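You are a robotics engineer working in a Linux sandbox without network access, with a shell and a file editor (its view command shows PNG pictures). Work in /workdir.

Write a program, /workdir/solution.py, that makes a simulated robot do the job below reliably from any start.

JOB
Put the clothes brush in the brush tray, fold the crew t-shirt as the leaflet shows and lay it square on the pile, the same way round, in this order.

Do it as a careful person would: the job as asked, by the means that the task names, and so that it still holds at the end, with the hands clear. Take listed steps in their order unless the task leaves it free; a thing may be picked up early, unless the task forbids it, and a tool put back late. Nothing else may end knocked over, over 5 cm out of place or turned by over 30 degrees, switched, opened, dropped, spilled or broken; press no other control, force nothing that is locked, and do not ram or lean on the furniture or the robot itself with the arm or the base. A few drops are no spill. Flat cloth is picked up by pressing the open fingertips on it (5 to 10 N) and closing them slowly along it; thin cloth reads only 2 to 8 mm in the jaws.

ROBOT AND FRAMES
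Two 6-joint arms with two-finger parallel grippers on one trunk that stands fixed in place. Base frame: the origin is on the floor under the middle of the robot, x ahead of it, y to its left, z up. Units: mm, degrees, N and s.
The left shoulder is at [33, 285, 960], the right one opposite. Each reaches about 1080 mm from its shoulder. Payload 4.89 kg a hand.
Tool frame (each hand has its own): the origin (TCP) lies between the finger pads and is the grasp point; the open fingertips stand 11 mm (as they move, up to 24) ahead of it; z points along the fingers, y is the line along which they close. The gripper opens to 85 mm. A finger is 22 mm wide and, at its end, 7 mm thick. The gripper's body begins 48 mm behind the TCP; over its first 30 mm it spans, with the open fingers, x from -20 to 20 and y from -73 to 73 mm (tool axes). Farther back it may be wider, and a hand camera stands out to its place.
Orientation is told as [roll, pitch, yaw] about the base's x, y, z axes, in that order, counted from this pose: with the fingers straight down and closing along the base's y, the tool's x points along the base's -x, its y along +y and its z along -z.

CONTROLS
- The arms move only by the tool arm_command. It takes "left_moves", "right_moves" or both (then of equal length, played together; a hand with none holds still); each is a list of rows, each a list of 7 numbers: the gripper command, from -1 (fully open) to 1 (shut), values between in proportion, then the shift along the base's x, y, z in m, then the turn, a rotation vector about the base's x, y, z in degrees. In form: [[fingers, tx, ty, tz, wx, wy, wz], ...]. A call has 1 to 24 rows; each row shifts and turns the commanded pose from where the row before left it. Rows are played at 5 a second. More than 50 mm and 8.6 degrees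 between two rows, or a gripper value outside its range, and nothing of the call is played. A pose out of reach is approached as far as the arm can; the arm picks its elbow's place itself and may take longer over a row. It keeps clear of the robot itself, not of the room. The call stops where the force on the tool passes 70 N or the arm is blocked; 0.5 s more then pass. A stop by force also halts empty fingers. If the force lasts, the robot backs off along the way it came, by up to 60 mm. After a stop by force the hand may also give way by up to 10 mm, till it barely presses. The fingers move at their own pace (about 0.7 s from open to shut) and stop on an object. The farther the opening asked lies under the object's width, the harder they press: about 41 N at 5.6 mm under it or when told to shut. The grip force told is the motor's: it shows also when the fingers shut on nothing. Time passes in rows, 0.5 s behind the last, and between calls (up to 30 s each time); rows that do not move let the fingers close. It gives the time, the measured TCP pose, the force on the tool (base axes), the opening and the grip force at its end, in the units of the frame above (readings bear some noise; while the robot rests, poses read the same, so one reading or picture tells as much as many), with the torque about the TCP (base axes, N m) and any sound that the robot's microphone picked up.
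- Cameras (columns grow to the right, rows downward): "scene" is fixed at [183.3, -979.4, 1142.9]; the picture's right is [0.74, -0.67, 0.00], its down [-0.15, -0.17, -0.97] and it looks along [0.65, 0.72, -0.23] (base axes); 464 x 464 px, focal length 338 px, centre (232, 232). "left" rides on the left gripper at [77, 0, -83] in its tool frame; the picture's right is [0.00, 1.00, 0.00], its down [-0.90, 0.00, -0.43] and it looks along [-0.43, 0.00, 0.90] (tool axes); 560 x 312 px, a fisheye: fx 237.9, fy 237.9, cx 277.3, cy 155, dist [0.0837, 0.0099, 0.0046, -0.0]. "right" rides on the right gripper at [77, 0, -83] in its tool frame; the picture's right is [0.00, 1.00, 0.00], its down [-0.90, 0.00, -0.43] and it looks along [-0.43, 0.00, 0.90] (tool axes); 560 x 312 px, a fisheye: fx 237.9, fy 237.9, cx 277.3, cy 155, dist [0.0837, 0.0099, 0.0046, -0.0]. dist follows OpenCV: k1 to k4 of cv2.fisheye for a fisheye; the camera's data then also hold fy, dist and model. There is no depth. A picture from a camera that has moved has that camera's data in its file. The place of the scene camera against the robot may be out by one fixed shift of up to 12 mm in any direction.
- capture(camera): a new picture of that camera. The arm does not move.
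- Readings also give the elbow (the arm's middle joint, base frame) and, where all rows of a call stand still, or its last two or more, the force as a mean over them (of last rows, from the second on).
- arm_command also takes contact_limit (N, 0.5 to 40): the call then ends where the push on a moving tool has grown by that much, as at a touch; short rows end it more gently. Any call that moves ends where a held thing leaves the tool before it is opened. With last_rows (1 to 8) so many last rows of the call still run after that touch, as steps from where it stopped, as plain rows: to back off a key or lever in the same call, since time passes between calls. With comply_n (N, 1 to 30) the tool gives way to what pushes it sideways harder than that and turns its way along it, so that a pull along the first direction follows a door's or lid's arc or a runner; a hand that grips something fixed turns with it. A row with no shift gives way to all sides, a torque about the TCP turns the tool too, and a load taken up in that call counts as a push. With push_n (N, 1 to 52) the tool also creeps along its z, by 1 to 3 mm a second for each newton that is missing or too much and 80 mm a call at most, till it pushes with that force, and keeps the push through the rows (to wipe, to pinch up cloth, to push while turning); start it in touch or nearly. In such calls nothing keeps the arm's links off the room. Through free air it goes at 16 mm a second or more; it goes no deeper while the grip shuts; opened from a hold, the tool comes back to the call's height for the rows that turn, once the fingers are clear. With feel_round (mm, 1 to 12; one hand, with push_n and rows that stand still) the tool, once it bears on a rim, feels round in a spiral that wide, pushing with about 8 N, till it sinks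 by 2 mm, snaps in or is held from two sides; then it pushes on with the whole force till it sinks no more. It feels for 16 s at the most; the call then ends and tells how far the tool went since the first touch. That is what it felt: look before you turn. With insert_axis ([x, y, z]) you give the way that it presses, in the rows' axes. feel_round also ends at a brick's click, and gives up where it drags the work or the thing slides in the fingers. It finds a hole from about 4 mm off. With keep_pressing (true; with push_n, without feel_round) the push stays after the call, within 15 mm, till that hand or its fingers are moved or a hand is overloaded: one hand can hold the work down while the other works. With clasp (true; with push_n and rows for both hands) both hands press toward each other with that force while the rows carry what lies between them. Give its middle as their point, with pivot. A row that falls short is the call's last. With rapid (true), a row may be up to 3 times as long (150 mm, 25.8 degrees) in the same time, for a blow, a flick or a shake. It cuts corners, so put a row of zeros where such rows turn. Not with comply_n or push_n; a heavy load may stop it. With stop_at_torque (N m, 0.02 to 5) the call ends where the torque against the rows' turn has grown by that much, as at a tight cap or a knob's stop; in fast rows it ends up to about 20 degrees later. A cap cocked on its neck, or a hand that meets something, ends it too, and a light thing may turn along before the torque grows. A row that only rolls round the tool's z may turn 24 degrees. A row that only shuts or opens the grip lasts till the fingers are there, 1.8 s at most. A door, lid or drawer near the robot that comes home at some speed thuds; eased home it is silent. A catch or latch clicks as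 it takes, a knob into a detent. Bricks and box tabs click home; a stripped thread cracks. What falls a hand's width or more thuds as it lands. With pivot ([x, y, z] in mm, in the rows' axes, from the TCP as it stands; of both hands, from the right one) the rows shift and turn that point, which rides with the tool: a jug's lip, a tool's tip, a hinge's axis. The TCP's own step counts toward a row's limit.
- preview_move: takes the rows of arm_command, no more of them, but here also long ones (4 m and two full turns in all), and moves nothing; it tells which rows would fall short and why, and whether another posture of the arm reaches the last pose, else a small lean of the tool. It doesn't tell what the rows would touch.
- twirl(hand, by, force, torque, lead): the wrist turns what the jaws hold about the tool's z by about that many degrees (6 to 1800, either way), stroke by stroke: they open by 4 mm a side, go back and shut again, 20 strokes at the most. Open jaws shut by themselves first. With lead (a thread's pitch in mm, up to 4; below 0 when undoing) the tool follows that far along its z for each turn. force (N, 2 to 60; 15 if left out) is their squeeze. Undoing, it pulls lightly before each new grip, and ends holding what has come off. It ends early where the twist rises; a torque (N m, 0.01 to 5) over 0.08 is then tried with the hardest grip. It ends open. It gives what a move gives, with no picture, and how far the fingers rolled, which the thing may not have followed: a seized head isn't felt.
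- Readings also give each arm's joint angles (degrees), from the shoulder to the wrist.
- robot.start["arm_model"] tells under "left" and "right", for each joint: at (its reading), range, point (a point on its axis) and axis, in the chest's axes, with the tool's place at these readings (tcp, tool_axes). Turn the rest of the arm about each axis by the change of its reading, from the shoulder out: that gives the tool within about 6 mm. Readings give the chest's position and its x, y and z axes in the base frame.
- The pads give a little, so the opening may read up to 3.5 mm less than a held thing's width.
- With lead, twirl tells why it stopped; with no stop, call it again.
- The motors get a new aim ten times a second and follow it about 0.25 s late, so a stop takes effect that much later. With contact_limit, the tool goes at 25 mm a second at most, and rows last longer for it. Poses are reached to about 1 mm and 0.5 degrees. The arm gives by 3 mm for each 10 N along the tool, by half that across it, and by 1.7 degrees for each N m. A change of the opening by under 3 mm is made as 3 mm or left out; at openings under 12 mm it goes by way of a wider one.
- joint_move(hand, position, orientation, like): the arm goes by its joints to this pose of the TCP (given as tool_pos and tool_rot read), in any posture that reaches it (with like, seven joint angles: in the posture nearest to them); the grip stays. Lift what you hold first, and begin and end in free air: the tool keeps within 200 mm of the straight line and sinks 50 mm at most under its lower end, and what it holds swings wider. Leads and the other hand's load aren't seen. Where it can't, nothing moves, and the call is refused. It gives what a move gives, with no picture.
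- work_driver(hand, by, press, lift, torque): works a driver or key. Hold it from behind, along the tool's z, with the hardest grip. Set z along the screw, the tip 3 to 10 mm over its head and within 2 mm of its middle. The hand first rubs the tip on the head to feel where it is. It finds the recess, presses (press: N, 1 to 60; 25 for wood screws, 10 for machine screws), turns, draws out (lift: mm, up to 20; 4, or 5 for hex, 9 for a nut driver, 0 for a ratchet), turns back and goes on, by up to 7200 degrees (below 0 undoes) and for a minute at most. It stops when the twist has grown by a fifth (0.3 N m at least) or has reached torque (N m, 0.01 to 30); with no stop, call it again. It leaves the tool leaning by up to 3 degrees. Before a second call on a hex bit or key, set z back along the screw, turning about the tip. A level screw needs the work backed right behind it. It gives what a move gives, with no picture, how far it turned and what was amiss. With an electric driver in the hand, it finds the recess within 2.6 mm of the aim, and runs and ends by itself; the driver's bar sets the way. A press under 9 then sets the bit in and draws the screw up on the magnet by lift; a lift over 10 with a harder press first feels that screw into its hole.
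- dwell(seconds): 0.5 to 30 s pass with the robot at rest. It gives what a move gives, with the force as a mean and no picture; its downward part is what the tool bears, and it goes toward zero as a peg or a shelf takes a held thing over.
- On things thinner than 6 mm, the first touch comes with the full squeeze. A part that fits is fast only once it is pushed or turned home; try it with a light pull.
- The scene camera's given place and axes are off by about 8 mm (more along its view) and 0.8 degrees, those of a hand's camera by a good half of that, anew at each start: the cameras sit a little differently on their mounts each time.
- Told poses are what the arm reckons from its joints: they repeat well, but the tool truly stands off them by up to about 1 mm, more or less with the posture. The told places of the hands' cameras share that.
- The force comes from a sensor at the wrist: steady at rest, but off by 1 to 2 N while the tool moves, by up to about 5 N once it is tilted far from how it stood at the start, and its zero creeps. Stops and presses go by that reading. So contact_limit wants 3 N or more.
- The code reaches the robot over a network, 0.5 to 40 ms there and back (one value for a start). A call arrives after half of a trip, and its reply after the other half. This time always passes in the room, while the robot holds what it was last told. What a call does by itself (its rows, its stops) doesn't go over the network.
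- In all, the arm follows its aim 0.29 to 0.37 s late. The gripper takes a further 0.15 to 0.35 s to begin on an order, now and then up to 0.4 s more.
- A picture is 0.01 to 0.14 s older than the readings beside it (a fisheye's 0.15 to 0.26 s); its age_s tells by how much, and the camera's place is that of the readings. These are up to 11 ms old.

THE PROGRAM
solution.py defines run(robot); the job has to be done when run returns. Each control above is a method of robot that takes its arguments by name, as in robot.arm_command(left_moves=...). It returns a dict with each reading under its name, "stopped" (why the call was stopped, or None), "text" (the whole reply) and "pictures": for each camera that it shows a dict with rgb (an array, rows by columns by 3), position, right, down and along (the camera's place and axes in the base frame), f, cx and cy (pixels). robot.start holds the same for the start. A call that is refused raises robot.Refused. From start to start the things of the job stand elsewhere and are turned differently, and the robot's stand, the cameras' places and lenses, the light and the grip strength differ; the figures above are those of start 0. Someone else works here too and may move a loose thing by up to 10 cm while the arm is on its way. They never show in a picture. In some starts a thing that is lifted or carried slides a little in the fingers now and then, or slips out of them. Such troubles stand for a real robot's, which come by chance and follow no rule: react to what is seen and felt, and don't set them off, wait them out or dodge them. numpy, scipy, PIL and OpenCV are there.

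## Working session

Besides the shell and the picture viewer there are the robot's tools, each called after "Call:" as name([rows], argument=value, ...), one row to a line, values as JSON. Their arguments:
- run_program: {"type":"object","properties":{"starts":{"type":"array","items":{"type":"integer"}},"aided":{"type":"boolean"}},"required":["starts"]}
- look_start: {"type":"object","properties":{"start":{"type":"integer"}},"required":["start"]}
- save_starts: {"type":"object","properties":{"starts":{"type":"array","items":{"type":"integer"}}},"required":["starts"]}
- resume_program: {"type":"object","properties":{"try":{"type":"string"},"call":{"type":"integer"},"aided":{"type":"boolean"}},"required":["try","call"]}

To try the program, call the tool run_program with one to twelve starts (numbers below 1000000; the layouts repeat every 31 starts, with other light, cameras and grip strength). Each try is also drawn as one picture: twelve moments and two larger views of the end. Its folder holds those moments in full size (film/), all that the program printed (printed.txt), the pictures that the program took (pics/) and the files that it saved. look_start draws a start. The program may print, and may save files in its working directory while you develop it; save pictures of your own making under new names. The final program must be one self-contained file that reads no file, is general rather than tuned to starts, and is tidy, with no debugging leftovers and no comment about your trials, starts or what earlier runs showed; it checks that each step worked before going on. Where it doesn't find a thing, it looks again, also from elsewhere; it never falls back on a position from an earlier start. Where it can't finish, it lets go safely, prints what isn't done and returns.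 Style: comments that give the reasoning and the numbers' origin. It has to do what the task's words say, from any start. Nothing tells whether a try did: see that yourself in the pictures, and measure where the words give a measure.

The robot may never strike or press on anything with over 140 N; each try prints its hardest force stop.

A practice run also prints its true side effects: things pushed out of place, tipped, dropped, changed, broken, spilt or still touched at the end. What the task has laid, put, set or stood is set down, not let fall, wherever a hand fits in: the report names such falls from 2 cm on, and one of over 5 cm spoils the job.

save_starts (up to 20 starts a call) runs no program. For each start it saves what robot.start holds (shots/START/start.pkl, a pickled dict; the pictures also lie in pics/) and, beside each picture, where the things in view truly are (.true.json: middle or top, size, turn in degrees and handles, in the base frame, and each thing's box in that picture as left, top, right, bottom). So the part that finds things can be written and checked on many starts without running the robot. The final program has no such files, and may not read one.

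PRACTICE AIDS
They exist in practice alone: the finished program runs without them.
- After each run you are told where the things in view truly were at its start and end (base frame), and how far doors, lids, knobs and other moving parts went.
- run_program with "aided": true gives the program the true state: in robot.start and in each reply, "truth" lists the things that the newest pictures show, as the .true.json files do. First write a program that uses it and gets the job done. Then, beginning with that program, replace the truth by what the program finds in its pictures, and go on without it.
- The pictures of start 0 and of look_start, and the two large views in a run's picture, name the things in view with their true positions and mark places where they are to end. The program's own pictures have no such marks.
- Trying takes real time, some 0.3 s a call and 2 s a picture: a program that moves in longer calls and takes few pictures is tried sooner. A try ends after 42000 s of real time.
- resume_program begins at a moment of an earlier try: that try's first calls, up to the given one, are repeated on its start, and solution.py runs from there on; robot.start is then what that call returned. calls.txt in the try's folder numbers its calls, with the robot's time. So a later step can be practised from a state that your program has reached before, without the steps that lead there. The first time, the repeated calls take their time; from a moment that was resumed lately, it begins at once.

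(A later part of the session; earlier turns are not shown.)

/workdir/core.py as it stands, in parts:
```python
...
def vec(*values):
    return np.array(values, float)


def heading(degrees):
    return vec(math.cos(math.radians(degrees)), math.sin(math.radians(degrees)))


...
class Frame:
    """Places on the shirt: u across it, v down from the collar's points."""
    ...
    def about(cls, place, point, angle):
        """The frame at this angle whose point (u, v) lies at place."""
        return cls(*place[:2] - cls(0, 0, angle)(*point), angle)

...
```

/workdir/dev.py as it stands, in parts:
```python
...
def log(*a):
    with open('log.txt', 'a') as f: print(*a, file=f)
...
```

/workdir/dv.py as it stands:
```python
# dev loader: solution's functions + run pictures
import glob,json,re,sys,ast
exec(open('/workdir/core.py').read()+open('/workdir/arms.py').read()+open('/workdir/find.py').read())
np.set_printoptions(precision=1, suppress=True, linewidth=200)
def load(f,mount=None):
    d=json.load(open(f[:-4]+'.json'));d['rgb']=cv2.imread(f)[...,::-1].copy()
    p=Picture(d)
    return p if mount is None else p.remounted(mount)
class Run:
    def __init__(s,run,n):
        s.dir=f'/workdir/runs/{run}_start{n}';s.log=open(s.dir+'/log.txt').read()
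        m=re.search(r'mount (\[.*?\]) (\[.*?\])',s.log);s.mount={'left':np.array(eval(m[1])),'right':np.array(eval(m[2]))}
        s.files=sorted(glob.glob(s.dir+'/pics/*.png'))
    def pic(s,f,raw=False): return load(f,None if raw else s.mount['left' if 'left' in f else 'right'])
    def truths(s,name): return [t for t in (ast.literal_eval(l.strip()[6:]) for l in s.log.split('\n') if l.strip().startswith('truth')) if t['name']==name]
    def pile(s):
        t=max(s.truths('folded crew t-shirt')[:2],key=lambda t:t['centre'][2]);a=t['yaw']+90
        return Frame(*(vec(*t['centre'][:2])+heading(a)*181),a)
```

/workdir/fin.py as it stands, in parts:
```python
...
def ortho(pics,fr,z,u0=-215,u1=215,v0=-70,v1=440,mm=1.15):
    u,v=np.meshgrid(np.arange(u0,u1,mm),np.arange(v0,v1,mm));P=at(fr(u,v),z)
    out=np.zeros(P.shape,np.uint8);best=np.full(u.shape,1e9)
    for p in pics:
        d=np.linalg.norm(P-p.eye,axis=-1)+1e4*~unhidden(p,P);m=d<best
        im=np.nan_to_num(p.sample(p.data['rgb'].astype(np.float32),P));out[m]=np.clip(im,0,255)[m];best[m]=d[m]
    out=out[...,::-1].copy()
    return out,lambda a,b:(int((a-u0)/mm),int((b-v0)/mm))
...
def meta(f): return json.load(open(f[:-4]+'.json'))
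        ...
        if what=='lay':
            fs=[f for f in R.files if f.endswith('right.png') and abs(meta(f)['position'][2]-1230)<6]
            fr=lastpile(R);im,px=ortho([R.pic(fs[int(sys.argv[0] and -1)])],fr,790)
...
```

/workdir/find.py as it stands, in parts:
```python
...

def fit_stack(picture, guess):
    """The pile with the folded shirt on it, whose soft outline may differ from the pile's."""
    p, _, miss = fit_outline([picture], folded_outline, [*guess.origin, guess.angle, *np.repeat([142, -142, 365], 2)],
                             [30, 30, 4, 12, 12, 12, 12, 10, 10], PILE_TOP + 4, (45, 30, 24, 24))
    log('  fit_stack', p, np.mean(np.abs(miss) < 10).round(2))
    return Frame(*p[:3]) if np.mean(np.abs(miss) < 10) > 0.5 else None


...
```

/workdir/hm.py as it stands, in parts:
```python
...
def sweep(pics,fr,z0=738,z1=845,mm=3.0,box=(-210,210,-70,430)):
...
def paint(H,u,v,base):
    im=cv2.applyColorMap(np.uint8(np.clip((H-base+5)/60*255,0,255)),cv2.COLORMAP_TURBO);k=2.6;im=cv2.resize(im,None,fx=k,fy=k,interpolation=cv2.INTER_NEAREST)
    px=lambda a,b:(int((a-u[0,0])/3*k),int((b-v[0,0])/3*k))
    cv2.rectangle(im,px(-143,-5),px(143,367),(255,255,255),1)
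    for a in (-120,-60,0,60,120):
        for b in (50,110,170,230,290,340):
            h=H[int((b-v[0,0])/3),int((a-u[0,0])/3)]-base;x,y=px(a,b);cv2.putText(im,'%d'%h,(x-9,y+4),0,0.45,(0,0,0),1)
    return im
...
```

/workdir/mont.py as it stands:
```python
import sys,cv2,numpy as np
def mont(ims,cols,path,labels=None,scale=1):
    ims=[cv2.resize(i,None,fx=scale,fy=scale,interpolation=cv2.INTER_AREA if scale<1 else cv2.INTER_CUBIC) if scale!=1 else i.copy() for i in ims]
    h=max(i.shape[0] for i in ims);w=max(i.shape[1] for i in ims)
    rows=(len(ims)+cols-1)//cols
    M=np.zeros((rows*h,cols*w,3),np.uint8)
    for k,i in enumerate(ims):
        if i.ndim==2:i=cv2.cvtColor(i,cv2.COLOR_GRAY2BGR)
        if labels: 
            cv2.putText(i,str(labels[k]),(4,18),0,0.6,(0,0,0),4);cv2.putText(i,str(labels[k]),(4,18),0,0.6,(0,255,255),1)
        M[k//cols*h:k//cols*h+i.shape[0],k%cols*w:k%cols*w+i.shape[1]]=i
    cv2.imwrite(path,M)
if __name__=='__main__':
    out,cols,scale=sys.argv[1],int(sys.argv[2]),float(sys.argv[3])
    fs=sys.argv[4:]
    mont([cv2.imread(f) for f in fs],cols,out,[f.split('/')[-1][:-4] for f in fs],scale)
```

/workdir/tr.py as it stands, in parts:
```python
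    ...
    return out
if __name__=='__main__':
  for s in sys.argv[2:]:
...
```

```bash
cd /workdir; cat > lay2.py <<'EOF'
# lay2.py RUN out first|last starts... : top view of the laid shirt with the pile's true outline
from fin import *
def pile_of(R,final):
    L=R.log;sec=L[L.index('== bring_pile'):L.index('== turn_over')]
    T=[ast.literal_eval(l.strip()[6:]) for l in sec.split('\n') if l.strip().startswith('truth') and 'folded' in l][-2:]
    t=max(T,key=lambda t:t['centre'][2]);a=t['yaw']+90
    return Frame(*(vec(*t['centre'][:2])+heading(a)*181),a)
if __name__=='__main__':
    run,out,what=sys.argv[1:4];ims=[]
    for s in sys.argv[4:]:
        R=Run(run,s);fs=[f for f in R.files if f.endswith('right.png') and abs(meta(f)['position'][2]-1230)<6]
        sec=R.log[R.log.index('== return_pile'):] if '== return_pile' in R.log else '';n=sec.count('fit_stack')
        if what=='first': fr=pile_of(R,0);f=fs[-1-n]
        else:
            m=re.findall(r'pile \[(.*?)\] (\S+) home',sec)[-1];fr=Frame.about(vec(*map(float,m[0].split())),(0,181),float(m[1]));f=fs[-1]
        im,px=ortho([R.pic(f)],fr,792);cv2.rectangle(im,px(-143,-5),px(143,367),(0,255,0),1);ims.append(im)
    mont(ims,5,out,sys.argv[4:])
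EOF
S="468 666 500 700 532 733 566 765 600 835"; python lay2.py 021 v/a.png first $S; python tr.py 021 $S | cut -c1-170; for s in $S; do echo $s $(grep -E 'print at|match|fit_stack' runs/021_start$s/log.txt | head -3| cut -c1-100); done
```

```text
start 468
  draw_nea own (  38,-660, 21) ( -63,-665, 14) (  68,-123, 15) ( -14,-176,  5) 771.0
  fold_hem own (  56, -28,  6) ( -76, -23,  5) (  64,-122,  9) ( -17,-176,  5) 787.0
  pinched  own (  65, 286,-11) ( -67, 299,-11) (  67, 193, -9) ( -17, 144,-12) neck (  12, 319,-16) u [-153, -133, 143, 144] 782.0
  over the own (  93, 307, -4) (-129, 309,-45) ( -29, 253,-40) (  50, 230,-25) neck (   9, 332,-65) u [-153, -137, 143, 150] 1165.0
  before l own (  99, 269, 13) (-125, 301, 10) ( -17, 232,  3) (  64, 229, 11) neck (   9, 342, 14) u [-161, -153, 141, 159] 824.0
  before l own (  99, 270, 14) (-125, 301, 10) ( -17, 232,  3) (  64, 230, 12) neck (   9, 342, 14) u [-161, -148, 135, 144] 826.0
  measured own (-237, 167,325) (-463, 166,334) (-348, 114,321) (-266, 123,324) neck (-336, 226,330) u [-501, -444, -201, -165] 826.0
start 666
  draw_nea own (  32,-650, 12) ( -64,-662, 18) (  67,-120, 14) ( -21,-168,  5) 772.0
  fold_hem own (  93, -46,  9) ( -88, -29,  6) (  59,-119,  9) ( -28,-170,  5) 787.0
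  pinched  own (  93, 266, -7) ( -90, 290,-11) (  57, 195, -7) ( -33, 147,-12) neck (  -5, 317,-15) u [-148, -147, 129, 142] 779.0
  over the own (  89, 295,-14) (-127, 312, -9) ( -35, 254,-24) (   3, 252,-32) neck (  -7, 329,-44) u [-155, -143, 138, 154] 1160.0
  before l own ( 101, 289,  8) (-132, 276, -4) ( -27, 239, -2) (  20, 259,  9) neck ( -12, 333, 13) u [-170, -146, 142, 158] 815.0
  before l own ( 101, 289,  8) (-132, 277, -3) ( -27, 240, -1) (  20, 260,  9) neck ( -12, 333, 13) u [-170, -142, 140, 158] 816.0
  measured own (-229, 189,319) (-460, 149,321) (-351, 125,317) (-307, 150,324) neck (-346, 219,330) u [-500, -438, -174, -158] 816.0
start 500
  draw_nea own (  31,-661, 18) ( -56,-664, 17) (  75,-125, 15) ( -11,-180,  5) 770.0
  fold_hem own (  35, -33,  4) ( -95, -32,  7) (  66,-126,  9) ( -21,-181,  5) 785.0
  pinched  own (  35, 282,-13) ( -94, 284,-10) (  65, 189, -7) ( -23, 135,-12) neck (  -0, 317,-15) u [-146, -135, 134, 139] 778.0
  over the own (  71, 298, -1) (-130, 313,  5) ( -38, 254,-17) ( -22, 214,-19) neck (  -4, 332,-28) u [-144, -138, 128, 129] 1138.0
  before l own ( 134, 225, 11) ( -17, 134, 12) (   2, 210, -4) (  19, 212,-26) neck (  83, 185, 14) u [-139, -114, 130, 149] 846.0
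  before l own ( 135, 224, 12) ( -17, 134, 12) (   2, 212, -2) (  19, 216,-24) neck (  83, 185, 14) u [-138, -115, 135, 152] 843.0
  measured own (-187, 119,324) (-326,   9,330) (-318,  90,316) (-302,  95,293) neck (-233,  74,328) u [-432, -429, -180, -159] 843.0
start 700
  draw_nea own (  32,-663, 16) ( -60,-661, 20) (  66,-118, 14) ( -20,-178,  5) 769.0
  fold_hem own (  59, -32,  7) (-102, -56, 10) (  64,-119,  9) ( -24,-178,  5) 781.0
  pinched  own (  67, 287,-10) ( -97, 263, -8) (  70, 201, -8) ( -19, 142,-12) neck (  18, 321,-15) u [-132, -129, 138, 149] 777.0
  over the own (  71, 297,  3) (-147, 308, 13) ( -44, 271,-22) (  13, 233, -7) neck (  25, 335,-34) u [-134, -129, 129, 139] 1138.0
  before l own ( 146, 222, 16) (  -4, 131,  5) (  41, 195,  2) (  59, 214,  1) neck ( 133, 193, 15) u [-136, -83, 133, 165] 847.0
  before l own ( 146, 222, 17) (  -4, 131,  4) (  41, 197,  4) (  60, 216,  3) neck ( 133, 193, 15) u [-133, -83, 137, 168] 846.0
  measured own (-185, 127,329) (-320,  15,323) (-285,  87,321) (-269, 108,319) neck (-193,  96,327) u [-429, -407, -174, -161] 846.0
  patted   own ( 144, 179, 85) (  -6,  86, 72) (  38, 152, 72) (  57, 171, 71) neck ( 130, 149, 83) u [-132, -86, 138, 164] 846.0
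  patted   own ( 144,  58, 90) (  -6, -35, 76) (  39,  32, 77) (  57,  51, 78) neck ( 131,  28, 88) u [-133, -85, 138, 169] 841.0
  patted   own ( 144, -50, 84) (  -6,-144, 67) (  39, -76, 70) (  54, -59, 68) neck ( 130, -80, 80) u [-131, -85, 138, 172] 838.0
start 532
  draw_nea own (  36,-657, 32) ( -60,-663, 15) (  72,-118, 14) ( -12,-172,  5) 772.0
  fold_hem own (  41, -25,  4) ( -70, -10,  6) (  69,-118,  9) ( -16,-173,  5) 787.0
  pinched  own (  42, 287,-15) ( -68, 302,-14) (  71, 198,-10) ( -16, 147,-15) neck (   9, 319,-17) u [-144, -134, 134, 148] 779.0
  over the own (  56, 305, -2) (-147, 318, -6) ( -37, 264,  4) (  34, 227,-11) neck (  13, 334,-49) u [-152, -135, 127, 153] 1157.0
  before l own (  61, 283,  7) (-161, 287, 50) ( -41, 245,  8) (  23, 221,  2) neck (  11, 339, 13) u [-148, -140, 131, 152] 817.0
  before l own (  62, 283, 10) (-161, 287, 50) ( -41, 245,  8) (  24, 221,  2) neck (  11, 339, 13) u [-149, -140, 128, 152] 818.0
  measured own (-274, 176,325) (-493, 148,376) (-370, 124,328) (-303, 109,318) neck (-332, 224,330) u [-490, -434, -190, -168] 818.0
start 733
  draw_nea own (  46,-662, 21) ( -62,-665, 12) (  72,-129, 14) ( -20,-178,  5) 768.0
  fold_hem own (  39, -29,  4) (-129, -46, 11) (  65,-127,  9) ( -25,-178,  5) 779.0
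  pinched  own (  41, 286,-13) (-130, 274, -9) (  63, 187,-10) ( -29, 140,-14) neck (  -4, 318,-17) u [-151, -140, 133, 142] 778.0
  over the own (  95, 308, -0) (-103, 302,-25) ( -17, 248, -9) (   3, 246,-34) neck (  -7, 333,-40) u [-151, -147, 137, 153] 1160.0
  before l own (  97, 295,  5) ( -99, 290, 10) ( -20, 232,  2) (   4, 248,  8) neck (  -7, 338, 13) u [-155, -140, 135, 153] 817.0
  before l own (  97, 296,  5) ( -99, 290, 10) ( -21, 233,  3) (   4, 248,  9) neck (  -8, 338, 13) u [-155, -141, 131, 138] 816.0
  measured own (-241, 193,319) (-433, 159,334) (-348, 114,323) (-325, 132,327) neck (-351, 219,333) u [-493, -431, -204, -162] 816.0
start 566
  draw_nea own (  33,-664, 15) ( -52,-661, 16) (  65,-120, 15) ( -15,-180,  5) 768.0
  fold_hem own ( 110, -47,  9) ( -78, -33,  7) (  66,-123, 10) ( -16,-182,  5) 794.0
  pinched  own (  98, 282,-10) ( -87, 287,-11) (  58, 204, -9) ( -23, 142,-14) neck (   5, 326,-17) u [-144, -142, 131, 135] 778.0
  over the own ( 153, 311, -9) (-106, 306,-10) (   8, 242, 16) (  36, 267,-12) neck (  -0, 343,-38) u [-147, -119, 148, 155] 1163.0
  before l own ( 159, 286, 31) (-107, 276, 11) (   7, 208,  2) (  39, 247,  8) neck (  -1, 340, 14) u [-148, -136, 131, 184] 818.0
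  before l own ( 159, 286, 32) (-107, 276, 12) (   7, 209,  3) (  39, 248,  9) neck (  -1, 340, 14) u [-149, -140, 118, 183] 819.0
  measured own (-177, 191,342) (-439, 144,335) (-318,  94,320) (-292, 136,325) neck (-343, 222,333) u [-487, -433, -177, -157] 819.0
  patted   own ( 158, 241,100) (-108, 230, 83) (   6, 163, 73) (  38, 202, 79) neck (  -1, 294, 84) u [-149, -140, 123, 182] 819.0
  patted   own ( 156, 122,103) (-110, 109, 84) (   5,  43, 74) (  36,  81, 80) neck (  -3, 174, 85) u [-151, -143, 120, 180] 816.0
  patted   own ( 155,  13,102) (-110,   1, 85) (   5, -67, 75) (  36, -29, 81) neck (  -4,  64, 86) u [-153, -145, 120, 180] 816.0
start 765
  draw_nea own (  39,-656, 11) ( -62,-660, 16) (  72,-120, 15) ( -19,-177,  5) 771.0
  fold_hem own (  73, -38,  5) (-101, -39,  9) (  69,-122,  9) ( -22,-179,  5) 781.0
  pinched  own (  56, 279,-13) (-118, 271,-11) (  56, 193,-10) ( -35, 134,-14) neck ( -16, 315,-17) u [-151, -149, 116, 137] 782.0
  over the own (  65, 300, -3) (-133, 313,-12) ( -20, 243,  6) (   4, 228,-17) neck ( -25, 331,-28) u [-168, -140, 123, 125] 1160.0
  before l own (  75, 281, 12) (-142, 295,  9) ( -21, 224,  1) (  11, 244,  9) neck ( -26, 331, 13) u [-173, -135, 130, 131] 819.0
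  before l own (  75, 281, 12) (-142, 296,  9) ( -22, 225,  2) (  11, 244,  9) neck ( -26, 331, 13) u [-173, -142, 131, 131] 819.0
  measured own (-244, 176,326) (-462, 168,335) (-336, 110,321) (-304, 132,326) neck (-350, 215,332) u [-494, -429, -193, -160] 819.0
start 600
  draw_nea own (  38,-659, 11) ( -60,-655, 12) (  70,-119, 16) ( -18,-180,  5) 768.0
  fold_hem own (  42, -35,  6) ( -84, -33,  7) (  66,-121,  9) ( -22,-183,  5) 781.0
  pinched  own (  43, 284,-12) ( -77, 290,-14) (  63, 199, -9) ( -26, 141,-15) neck (   7, 323,-18) u [-143, -138, 130, 136] 780.0
  over the own ( 155, 311, 19) ( -79, 296, 12) (  13, 244, -7) (  64, 295,-19) neck (  -3, 342,-21) u [-147, -131, 143, 167] 1166.0
  before l own ( 153, 277, 42) ( -71, 267, 10) (  -9, 230,  9) (  62, 282, 13) neck (  -1, 340, 14) u [-145, -142, 122, 179] 820.0
  before l own ( 152, 277, 43) ( -71, 267, 10) (  -9, 230,  9) (  62, 282, 14) neck (  -1, 340, 14) u [-145, -144, 126, 179] 819.0
  measured own (-188, 184,354) (-407, 137,333) (-340, 110,328) (-279, 174,330) neck (-350, 220,334) u [-488, -434, -170, -165] 819.0
start 835
  draw_nea own (  34,-653, 19) ( -61,-660, 17) (  60,-122, 17) ( -10,-171,  5) 771.0
  fold_hem own (  32, -43,  5) ( -96, -43,  8) (  56,-118,  9) ( -16,-174,  5) 783.0
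  pinched  own (  46, 273,-14) ( -87, 282,-11) (  62, 197,-11) ( -13, 148,-15) neck (  17, 320,-18) u [-148, -131, 138, 150] 778.0
  over the own (  72, 299,-14) ( -75, 303,-21) (  10, 245, -3) (  31, 230,-18) neck (  18, 339,-47) u [-149, -127, 134, 149] 1162.0
  before l own (  85, 285,  6) ( -75, 288, 11) (  13, 228,  8) (  46, 230,  7) neck (  18, 341, 14) u [-147, -128, 125, 156] 826.0
  before l own (  84, 285,  7) ( -75, 289, 11) (  13, 228,  8) (  46, 230,  8) neck (  18, 341, 14) u [-148, -128, 128, 156] 826.0
  measured own (-267, 181,318) (-423, 156,333) (-326, 112,324) (-294, 120,321) neck (-341, 223,331) u [-484, -444, -202, -171] 826.0
  patted   own (  77, 239, 78) ( -83, 240, 85) (   6, 181, 81) (  39, 184, 80) neck (   9, 294, 87) u [-150, -137, 127, 147] 826.0
  patted   own (  73, 120, 80) ( -87, 120, 86) (   3,  61, 82) (  36,  64, 81) neck (   5, 174, 88) u [-153, -141, 125, 145] 823.0
  patted   own (  71,  10, 80) ( -89,  11, 84) (   1, -49, 83) (  33, -46, 80) neck (   2,  63, 88) u [-155, -144, 122, 144] 822.0
468 fit_stack [ 971. -41.6 8.2 173.6 154. -166.3 -148.3 375. 365.8] 0.76 print [793.2 -70.2] 6.726226952462127 match 0.87 print at [ 2. -6.] -1.0
666 fit_stack [ 976.5 -52.6 6.5 167. 152.3 -172.3 -150.4 368.5 367.2] 0.79 print [800.9 -79.9] 5.889317222303676 match 0.88 print at [10. -8.] -1.5
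500 fit_stack [ 956.9 -42.5 8.4 140.5 145. -159.3 -141.3 360.2 364.9] 0.73 print [789.9 -70.6] 5.799340327543506 match 0.61 print at [ 0.2 -3.9] -1.5
700 fit_stack [ 960.1 -44.7 8.2 144.4 139.5 -167. -142.1 358.2 365. ] 0.75 print [801.1 -61.5] 8.41190199142303 match 0.55 print at [-12. -12.] 1.5000000000000009
532 fit_stack [ 981.4 -43.8 8.8 167.6 148.8 -151.6 -145.4 376.1 369.1] 0.78 print [807.7 -73.4] 7.7642215416220015 match 0.84 print at [ 2. -14.] 1.0
733 fit_stack [ 976.8 -58.9 5.5 162.1 150.6 -171.7 -149.1 371.2 365.9] 0.75 print [799. -81.2] 4.7311032627592144 match 0.88 print at [10.3 -5.5] -1.5
566 fit_stack [ 974.3 -50.1 6.3 159.4 159. -185.4 -147.6 370.1 366.1] 0.72 print [797.5 -75.1] 6.989701218196698 match 0.86 print at [ 6. -6.] -1.0
765 fit_stack [ 972.3 -51.8 6.3 159.5 144.1 -169.8 -146. 365.8 365.4] 0.75 print [797.7 -75.6] 4.928184526190862 match 0.86 print at [10.3 -5.5] -2.0
600 fit_stack [ 977.3 -54.2 5.1 160.5 155.2 -184. -140.7 368.1 363.3] 0.69 print [802.2 -79.9] 4.93266788909679 match 0.86 print at [10.4 -7.5] -2.0
835 fit_stack [ 975.3 -49.6 7.3 157.2 155.4 -153. -140.5 372.4 365.2] 0.77 print [802.6 -78.3] 5.804343650870213 match 0.85 print at [ 6. -10.] -1.0
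```

View /workdir/v/a.png

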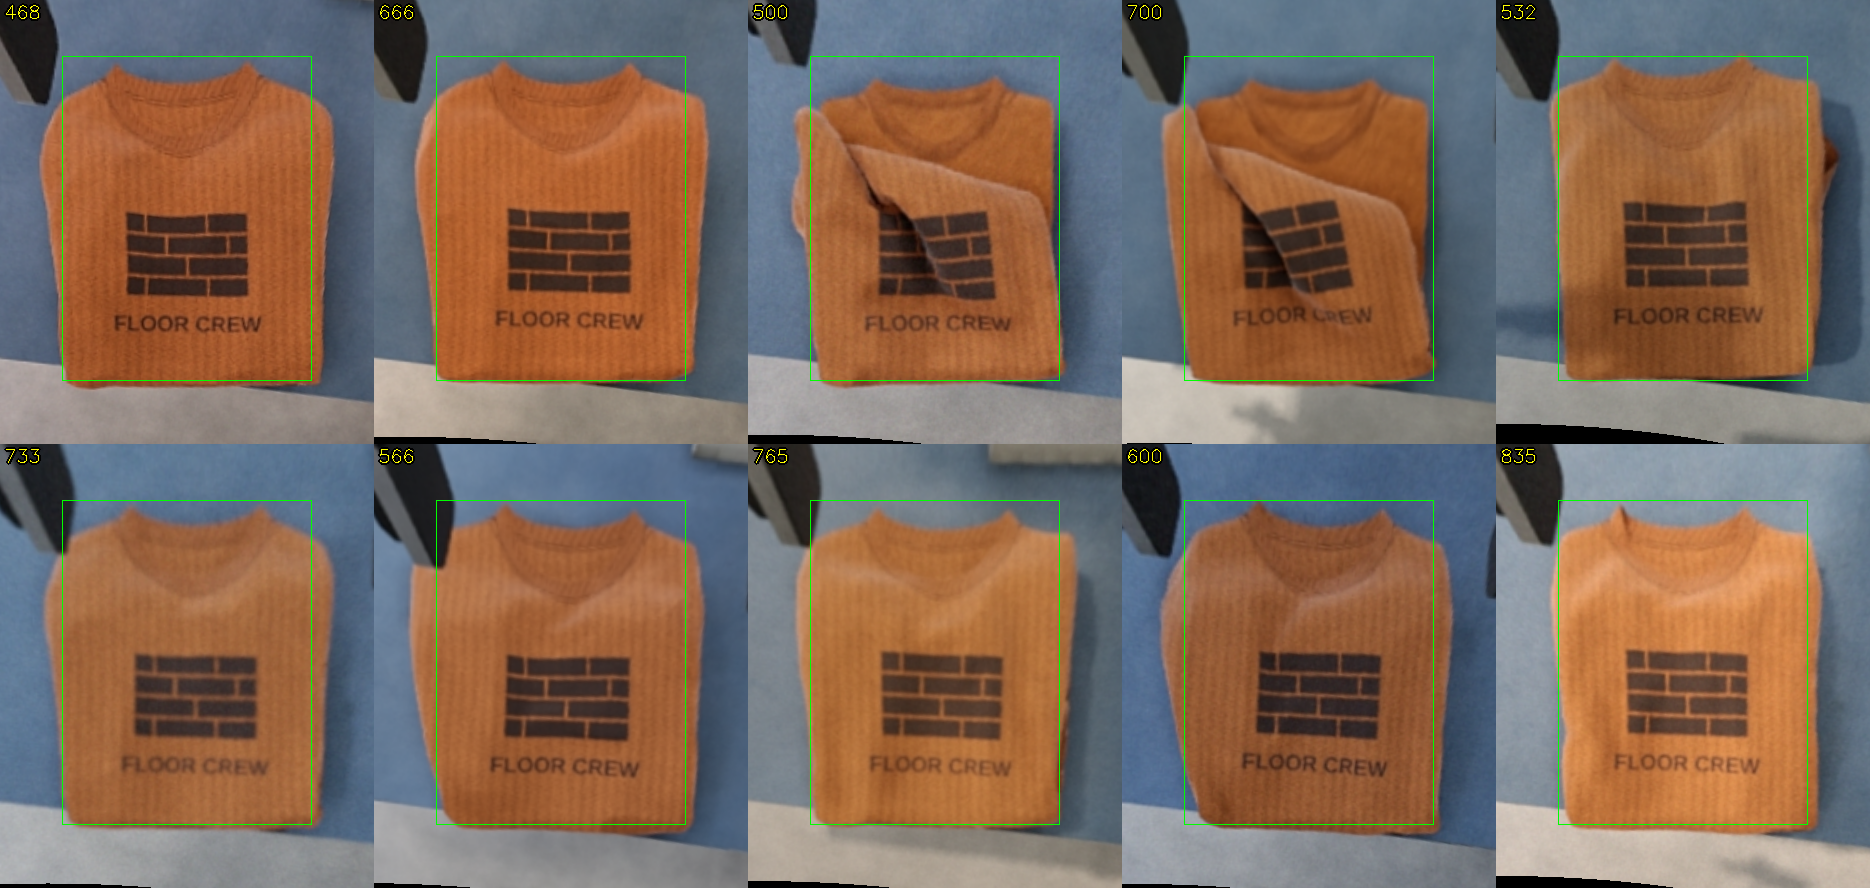

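```bash
cd /workdir; cat > hm2.py <<'EOF'
# hm2.py RUN out which starts... ; which = 0 first inspection, 1 second
from hm import *
from lay2 import pile_of
run,out=sys.argv[1:3];ims=[];lab=[]
for s in sys.argv[3:]:
    s,_,k=s.partition(':');k=int(k or 0)
    R=Run(run,s);fs=[f for f in R.files if f.endswith('right.png') and abs(meta(f)['position'][2]-1060)<3][-8:]
    n=R.log.count('inspected');fs=fs[-4*n:][4*k:4*k+4]
    H,u,v=sweep([R.pic(f) for f in fs],pile_of(R,0))
    m=(abs(u)<125)&(v>50)&(v<345);h=H[m]-779
    print(s,k,'pct 10,50,90,98,100',np.percentile(h,[10,50,90,98,100]))
    ims.append(paint(H,u,v,779));lab.append(s+':'+str(k))
mont(ims,5,out,lab)
EOF
python hm2.py 021 v/a.png 468 666 532 733 765 600 566 566:1 835 835:1
```

```text
468 0 pct 10,50,90,98,100 [-41. -41. -41. -41. -41.]Traceback (most recent call last):
  File "/workdir/hm2.py", line 9, in <module>
    H,u,v=sweep([R.pic(f) for f in fs],pile_of(R,0))
          ~~~~~^^^^^^^^^^^^^^^^^^^^^^^^^^^^^^^^^^^^^
  File "/workdir/hm.py", line 13, in sweep
    C.append(cv2.GaussianBlur(c.astype(np.float32),(0,0),4)[::2,::2])
             ~~~~~~~~~~~~~~~~^^^^^^^^^^^^^^^^^^^^^^^^^^^^^^
cv2.error: OpenCV(4.12.0) :-1: error: (-5:Bad argument) in function 'GaussianBlur'
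> Overload resolution failed:
>  - src is not a numpy array, neither a scalar
>  - Expected Ptr<cv::UMat> for argument 'src'
```

View /workdir/v/a.png

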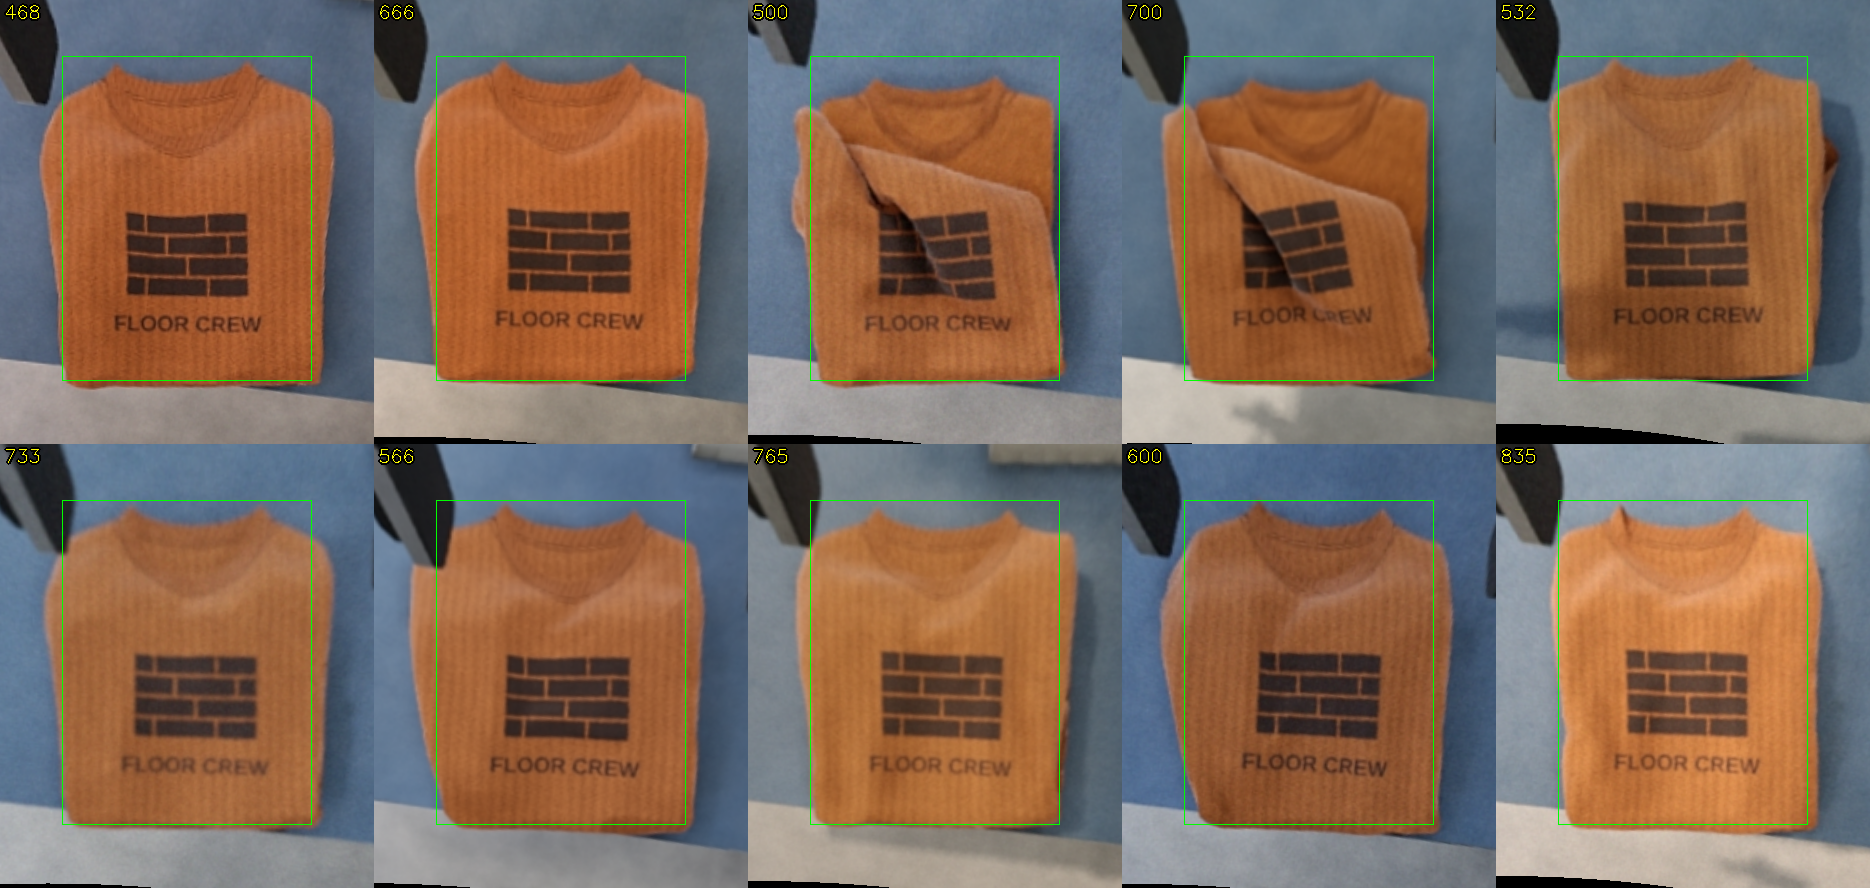

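```bash
cd /workdir; sed -i "s/abs(meta(f)\['position'\]\[2\]-1060)<3\]\[-8:\]/abs(meta(f)['position'][2]-1060)<20 and abs(meta(f)['along'][1])>0.1][-8:]/" hm2.py; python hm2.py 021 v/b.png 468 666 532 733 765 600 566 566:1 835 835:1
```

```text
468 0 pct 10,50,90,98,100 [-17.  19.  37.  45.  63.]
666 0 pct 10,50,90,98,100 [-9. 21. 31. 51. 65.]
532 0 pct 10,50,90,98,100 [-19.  25.  39.  41.  65.]
733 0 pct 10,50,90,98,100 [-9. 23. 33. 45. 63.]
765 0 pct 10,50,90,98,100 [-9. 25. 37. 49. 63.]
600 0 pct 10,50,90,98,100 [-15.  21.  35.  45.  65.]
566 0 pct 10,50,90,98,100 [-19.  23.  39.  61.  65.]
566 1 pct 10,50,90,98,100 [ 7. 25. 37. 59. 65.]
835 0 pct 10,50,90,98,100 [-17.  23.  45.  65.  65.]
835 1 pct 10,50,90,98,100 [ 5. 33. 51. 63. 63.]
```

View /workdir/v/b.png

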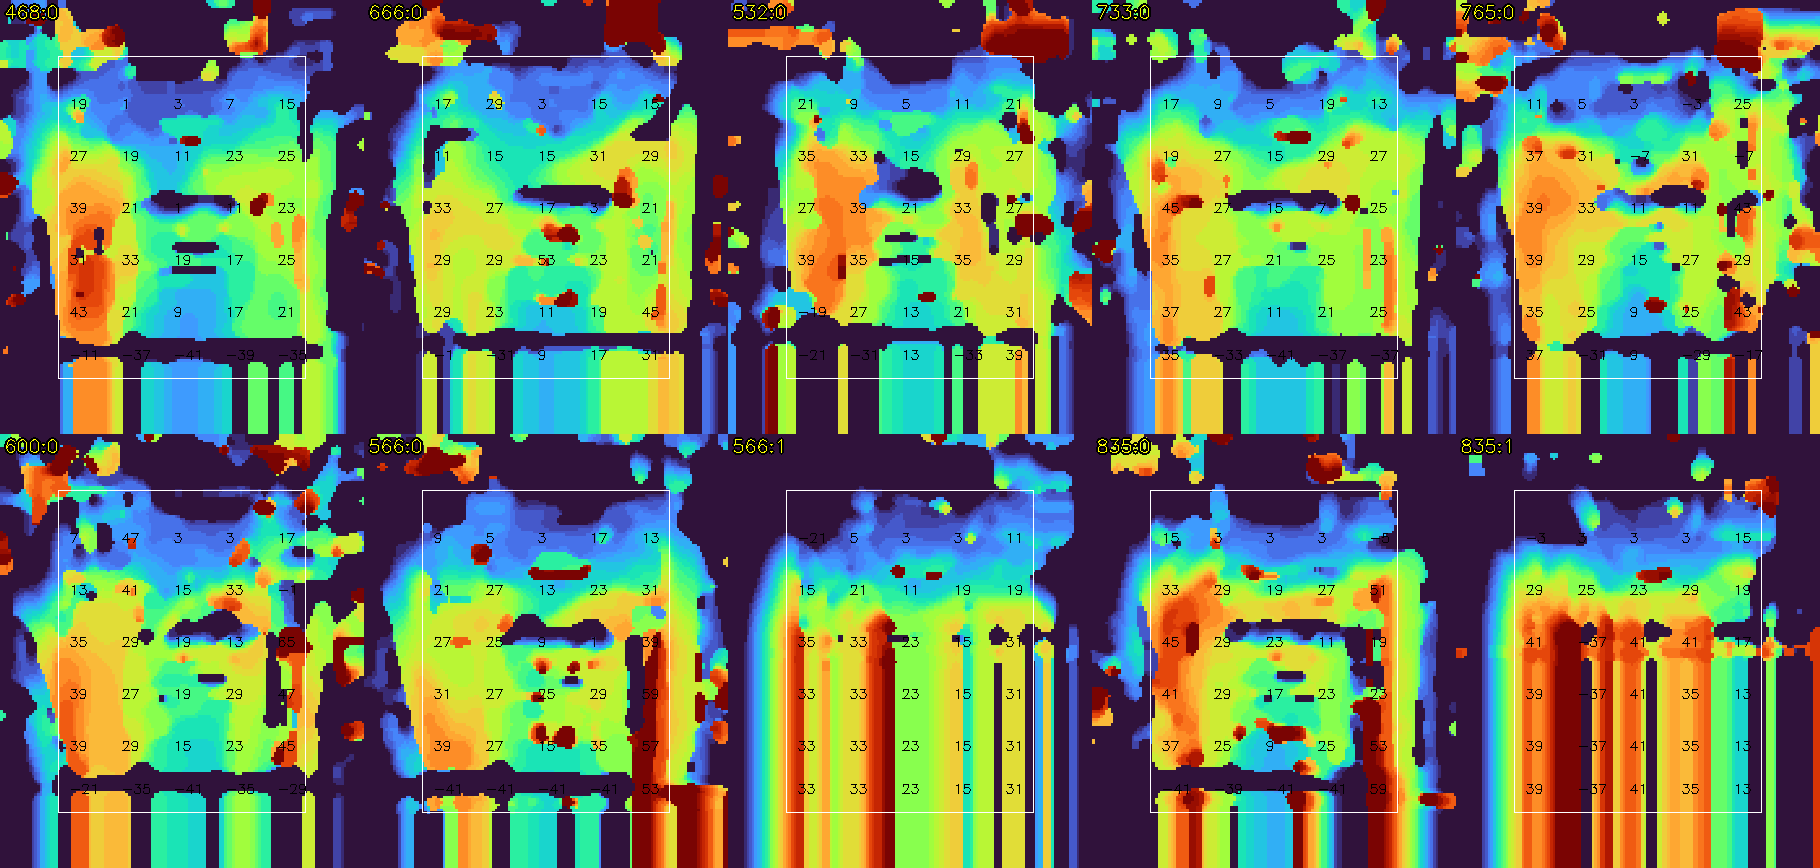

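```bash
cd /workdir; python fin.py 021 v/a.png strip 468 666 532 733 765 600 566 835 500 700; python - <<'EOF'
from fin import *
ims=[];lab=[]
for s in (468,666,835):
    R=Run('021',s)
    fs=[f for f in R.files if f.endswith('left.png') and meta(f)['position'][2]<960 and meta(f)['position'][1]<-30 and 700<meta(f)['position'][0]<860]
    print(s,[(f[-12:-9],np.round(meta(f)['position']).tolist()) for f in fs])
    ims.append(cv2.imread(fs[0]));lab.append(s)
for s in (468,666,835):
    R=Run('021',s)
    fs=[f for f in R.files if f.endswith('left.png') and meta(f)['position'][2]<960 and 60<meta(f)['position'][1]<230 and 700<meta(f)['position'][0]<860]
    print(s,[(f[-12:-9],np.round(meta(f)['position']).tolist()) for f in fs])
    ims.append(cv2.imread(fs[-3]));lab.append(s)
mont(ims,3,'v/b.png',lab,1.1)
EOF
```

```text
468 [('156', [772.0, -123.0, 846.0]), ('162', [772.0, -127.0, 809.0]), ('166', [772.0, -127.0, 822.0])]
666 [('151', [773.0, -120.0, 846.0]), ('157', [773.0, -120.0, 810.0]), ('161', [773.0, -120.0, 822.0])]
835 [('156', [773.0, -120.0, 846.0]), ('161', [774.0, -120.0, 811.0]), ('166', [774.0, -120.0, 822.0])]
468 [('199', [828.0, 146.0, 885.0]), ('204', [828.0, 150.0, 850.0]), ('208', [828.0, 149.0, 863.0])]
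666 [('193', [836.0, 138.0, 884.0]), ('199', [835.0, 144.0, 848.0]), ('203', [836.0, 144.0, 861.0])]
835 [('200', [796.0, 139.0, 884.0]), ('203', [797.0, 142.0, 852.0]), ('207', [796.0, 142.0, 865.0])]
```

View /workdir/v/a.png

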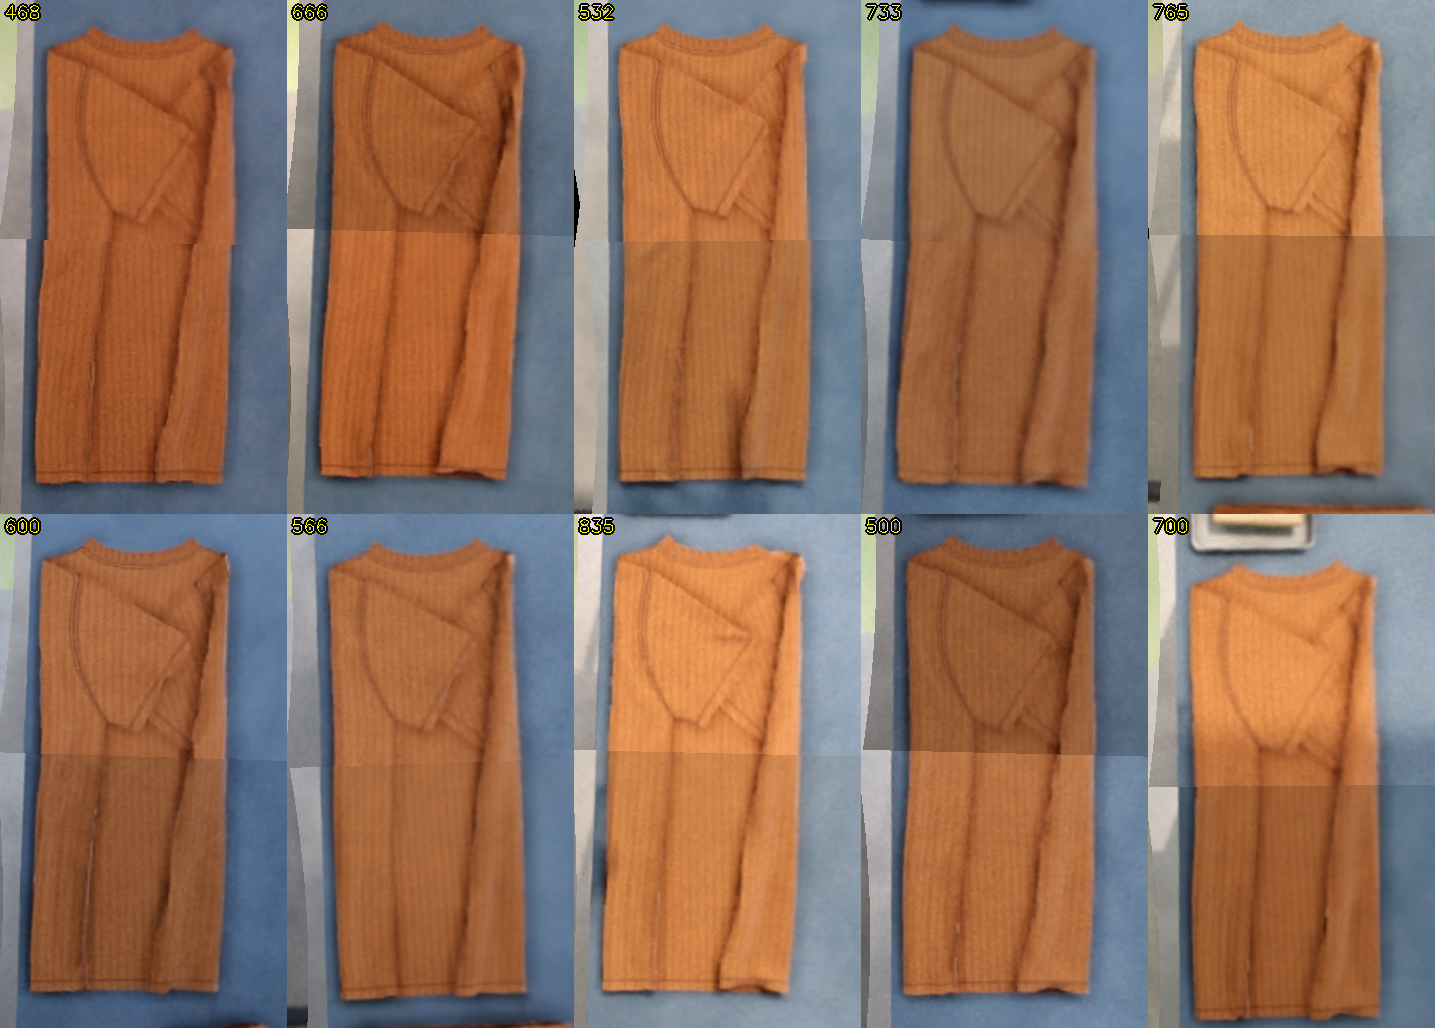

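View /workdir/v/b.png

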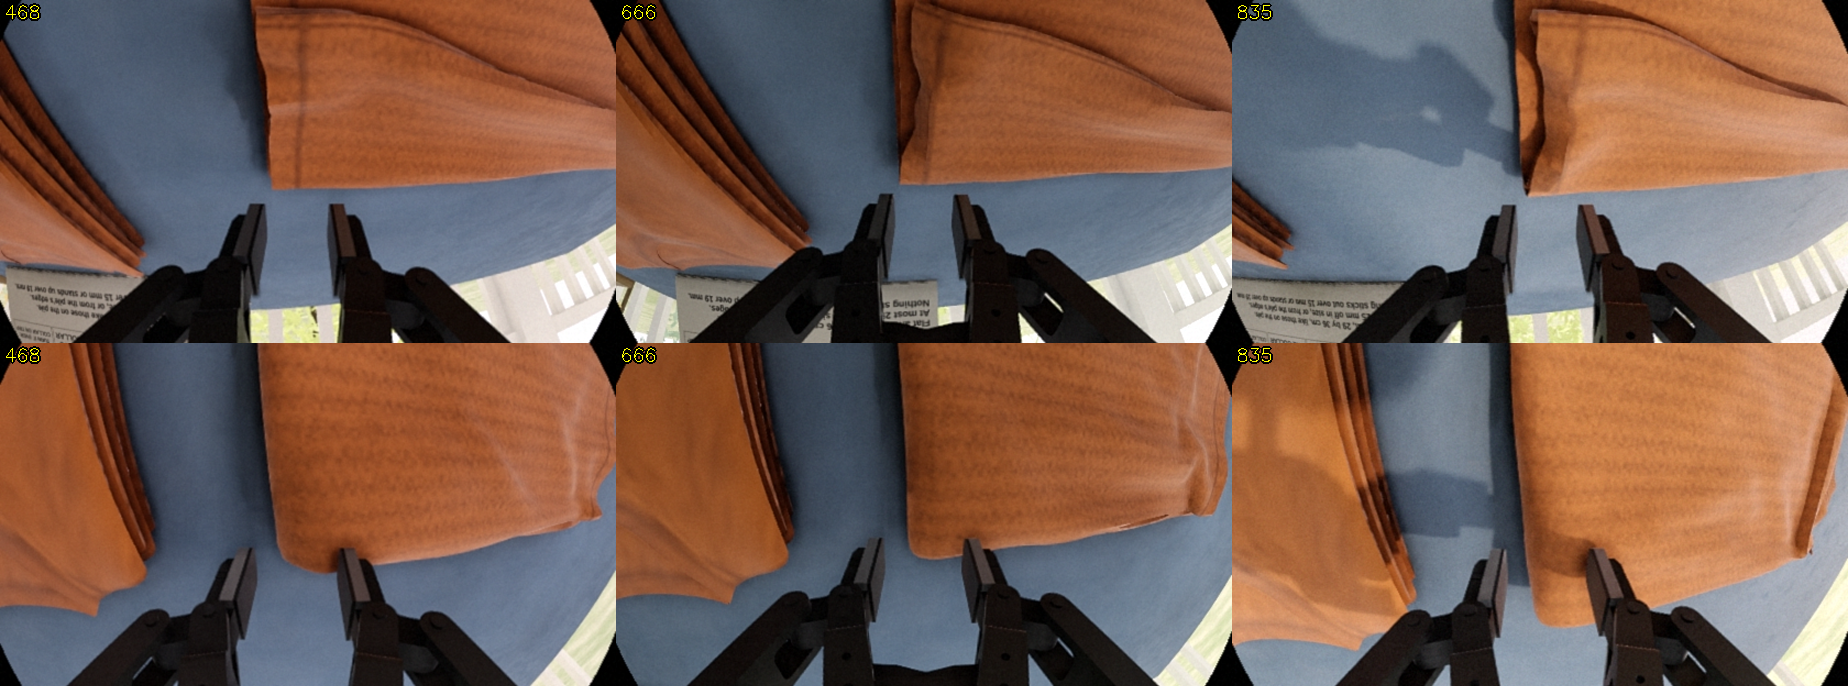

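```bash
cd /workdir; python - <<'EOF'
from fin import *
R=Run('021',468)
fs=[f for f in R.files if 'scene' not in f and abs(meta(f)['position'][2]-1080)<8]
print([(f[-13:-4],np.round(meta(f)['position']).tolist()) for f in fs][:6])
fr=Frame(1051,159,0)
im,px=ortho([R.pic(f) for f in fs[:2]],fr,752,-380,420,-30,480,0.9)
k=R.files.index(fs[1]);nx=R.files[k+1:k+14];print([f[-13:-4] for f in nx])
cv2.imwrite('v/a.png',im)
ims=[cv2.imread(f) for f in nx if 'right' in f][:3]+[cv2.imread(f) for f in nx if 'scene' in f][:3]
mont(ims,3,'v/b.png')
EOF
ls runs/008_start25/pics | tr '\n' ' '
```

```text
[('/081_left', [820.0, 333.0, 1080.0]), ('173_right', [522.0, 115.0, 1086.0])]
['174_scene', '/177_left', '178_right', '179_scene', '/183_left', '184_right', '185_scene', '188_right', '195_right', '/199_left', '200_right', '/204_left', '205_right']
000_left.json 000_left.png 000_right.json 000_right.png 000_scene.json 000_scene.png 016_left.json 016_left.png 017_right.json 017_right.png 019_left.json 019_left.png 020_right.json 020_right.png 021_scene.json 021_scene.png 023_scene.json 023_scene.png 025_left.json 025_left.png 026_right.json 026_right.png 027_scene.json 027_scene.png 030_scene.json 030_scene.png 032_scene.json 032_scene.png 037_left.json 037_left.png 038_right.json 038_right.png 039_scene.json 039_scene.png 
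```

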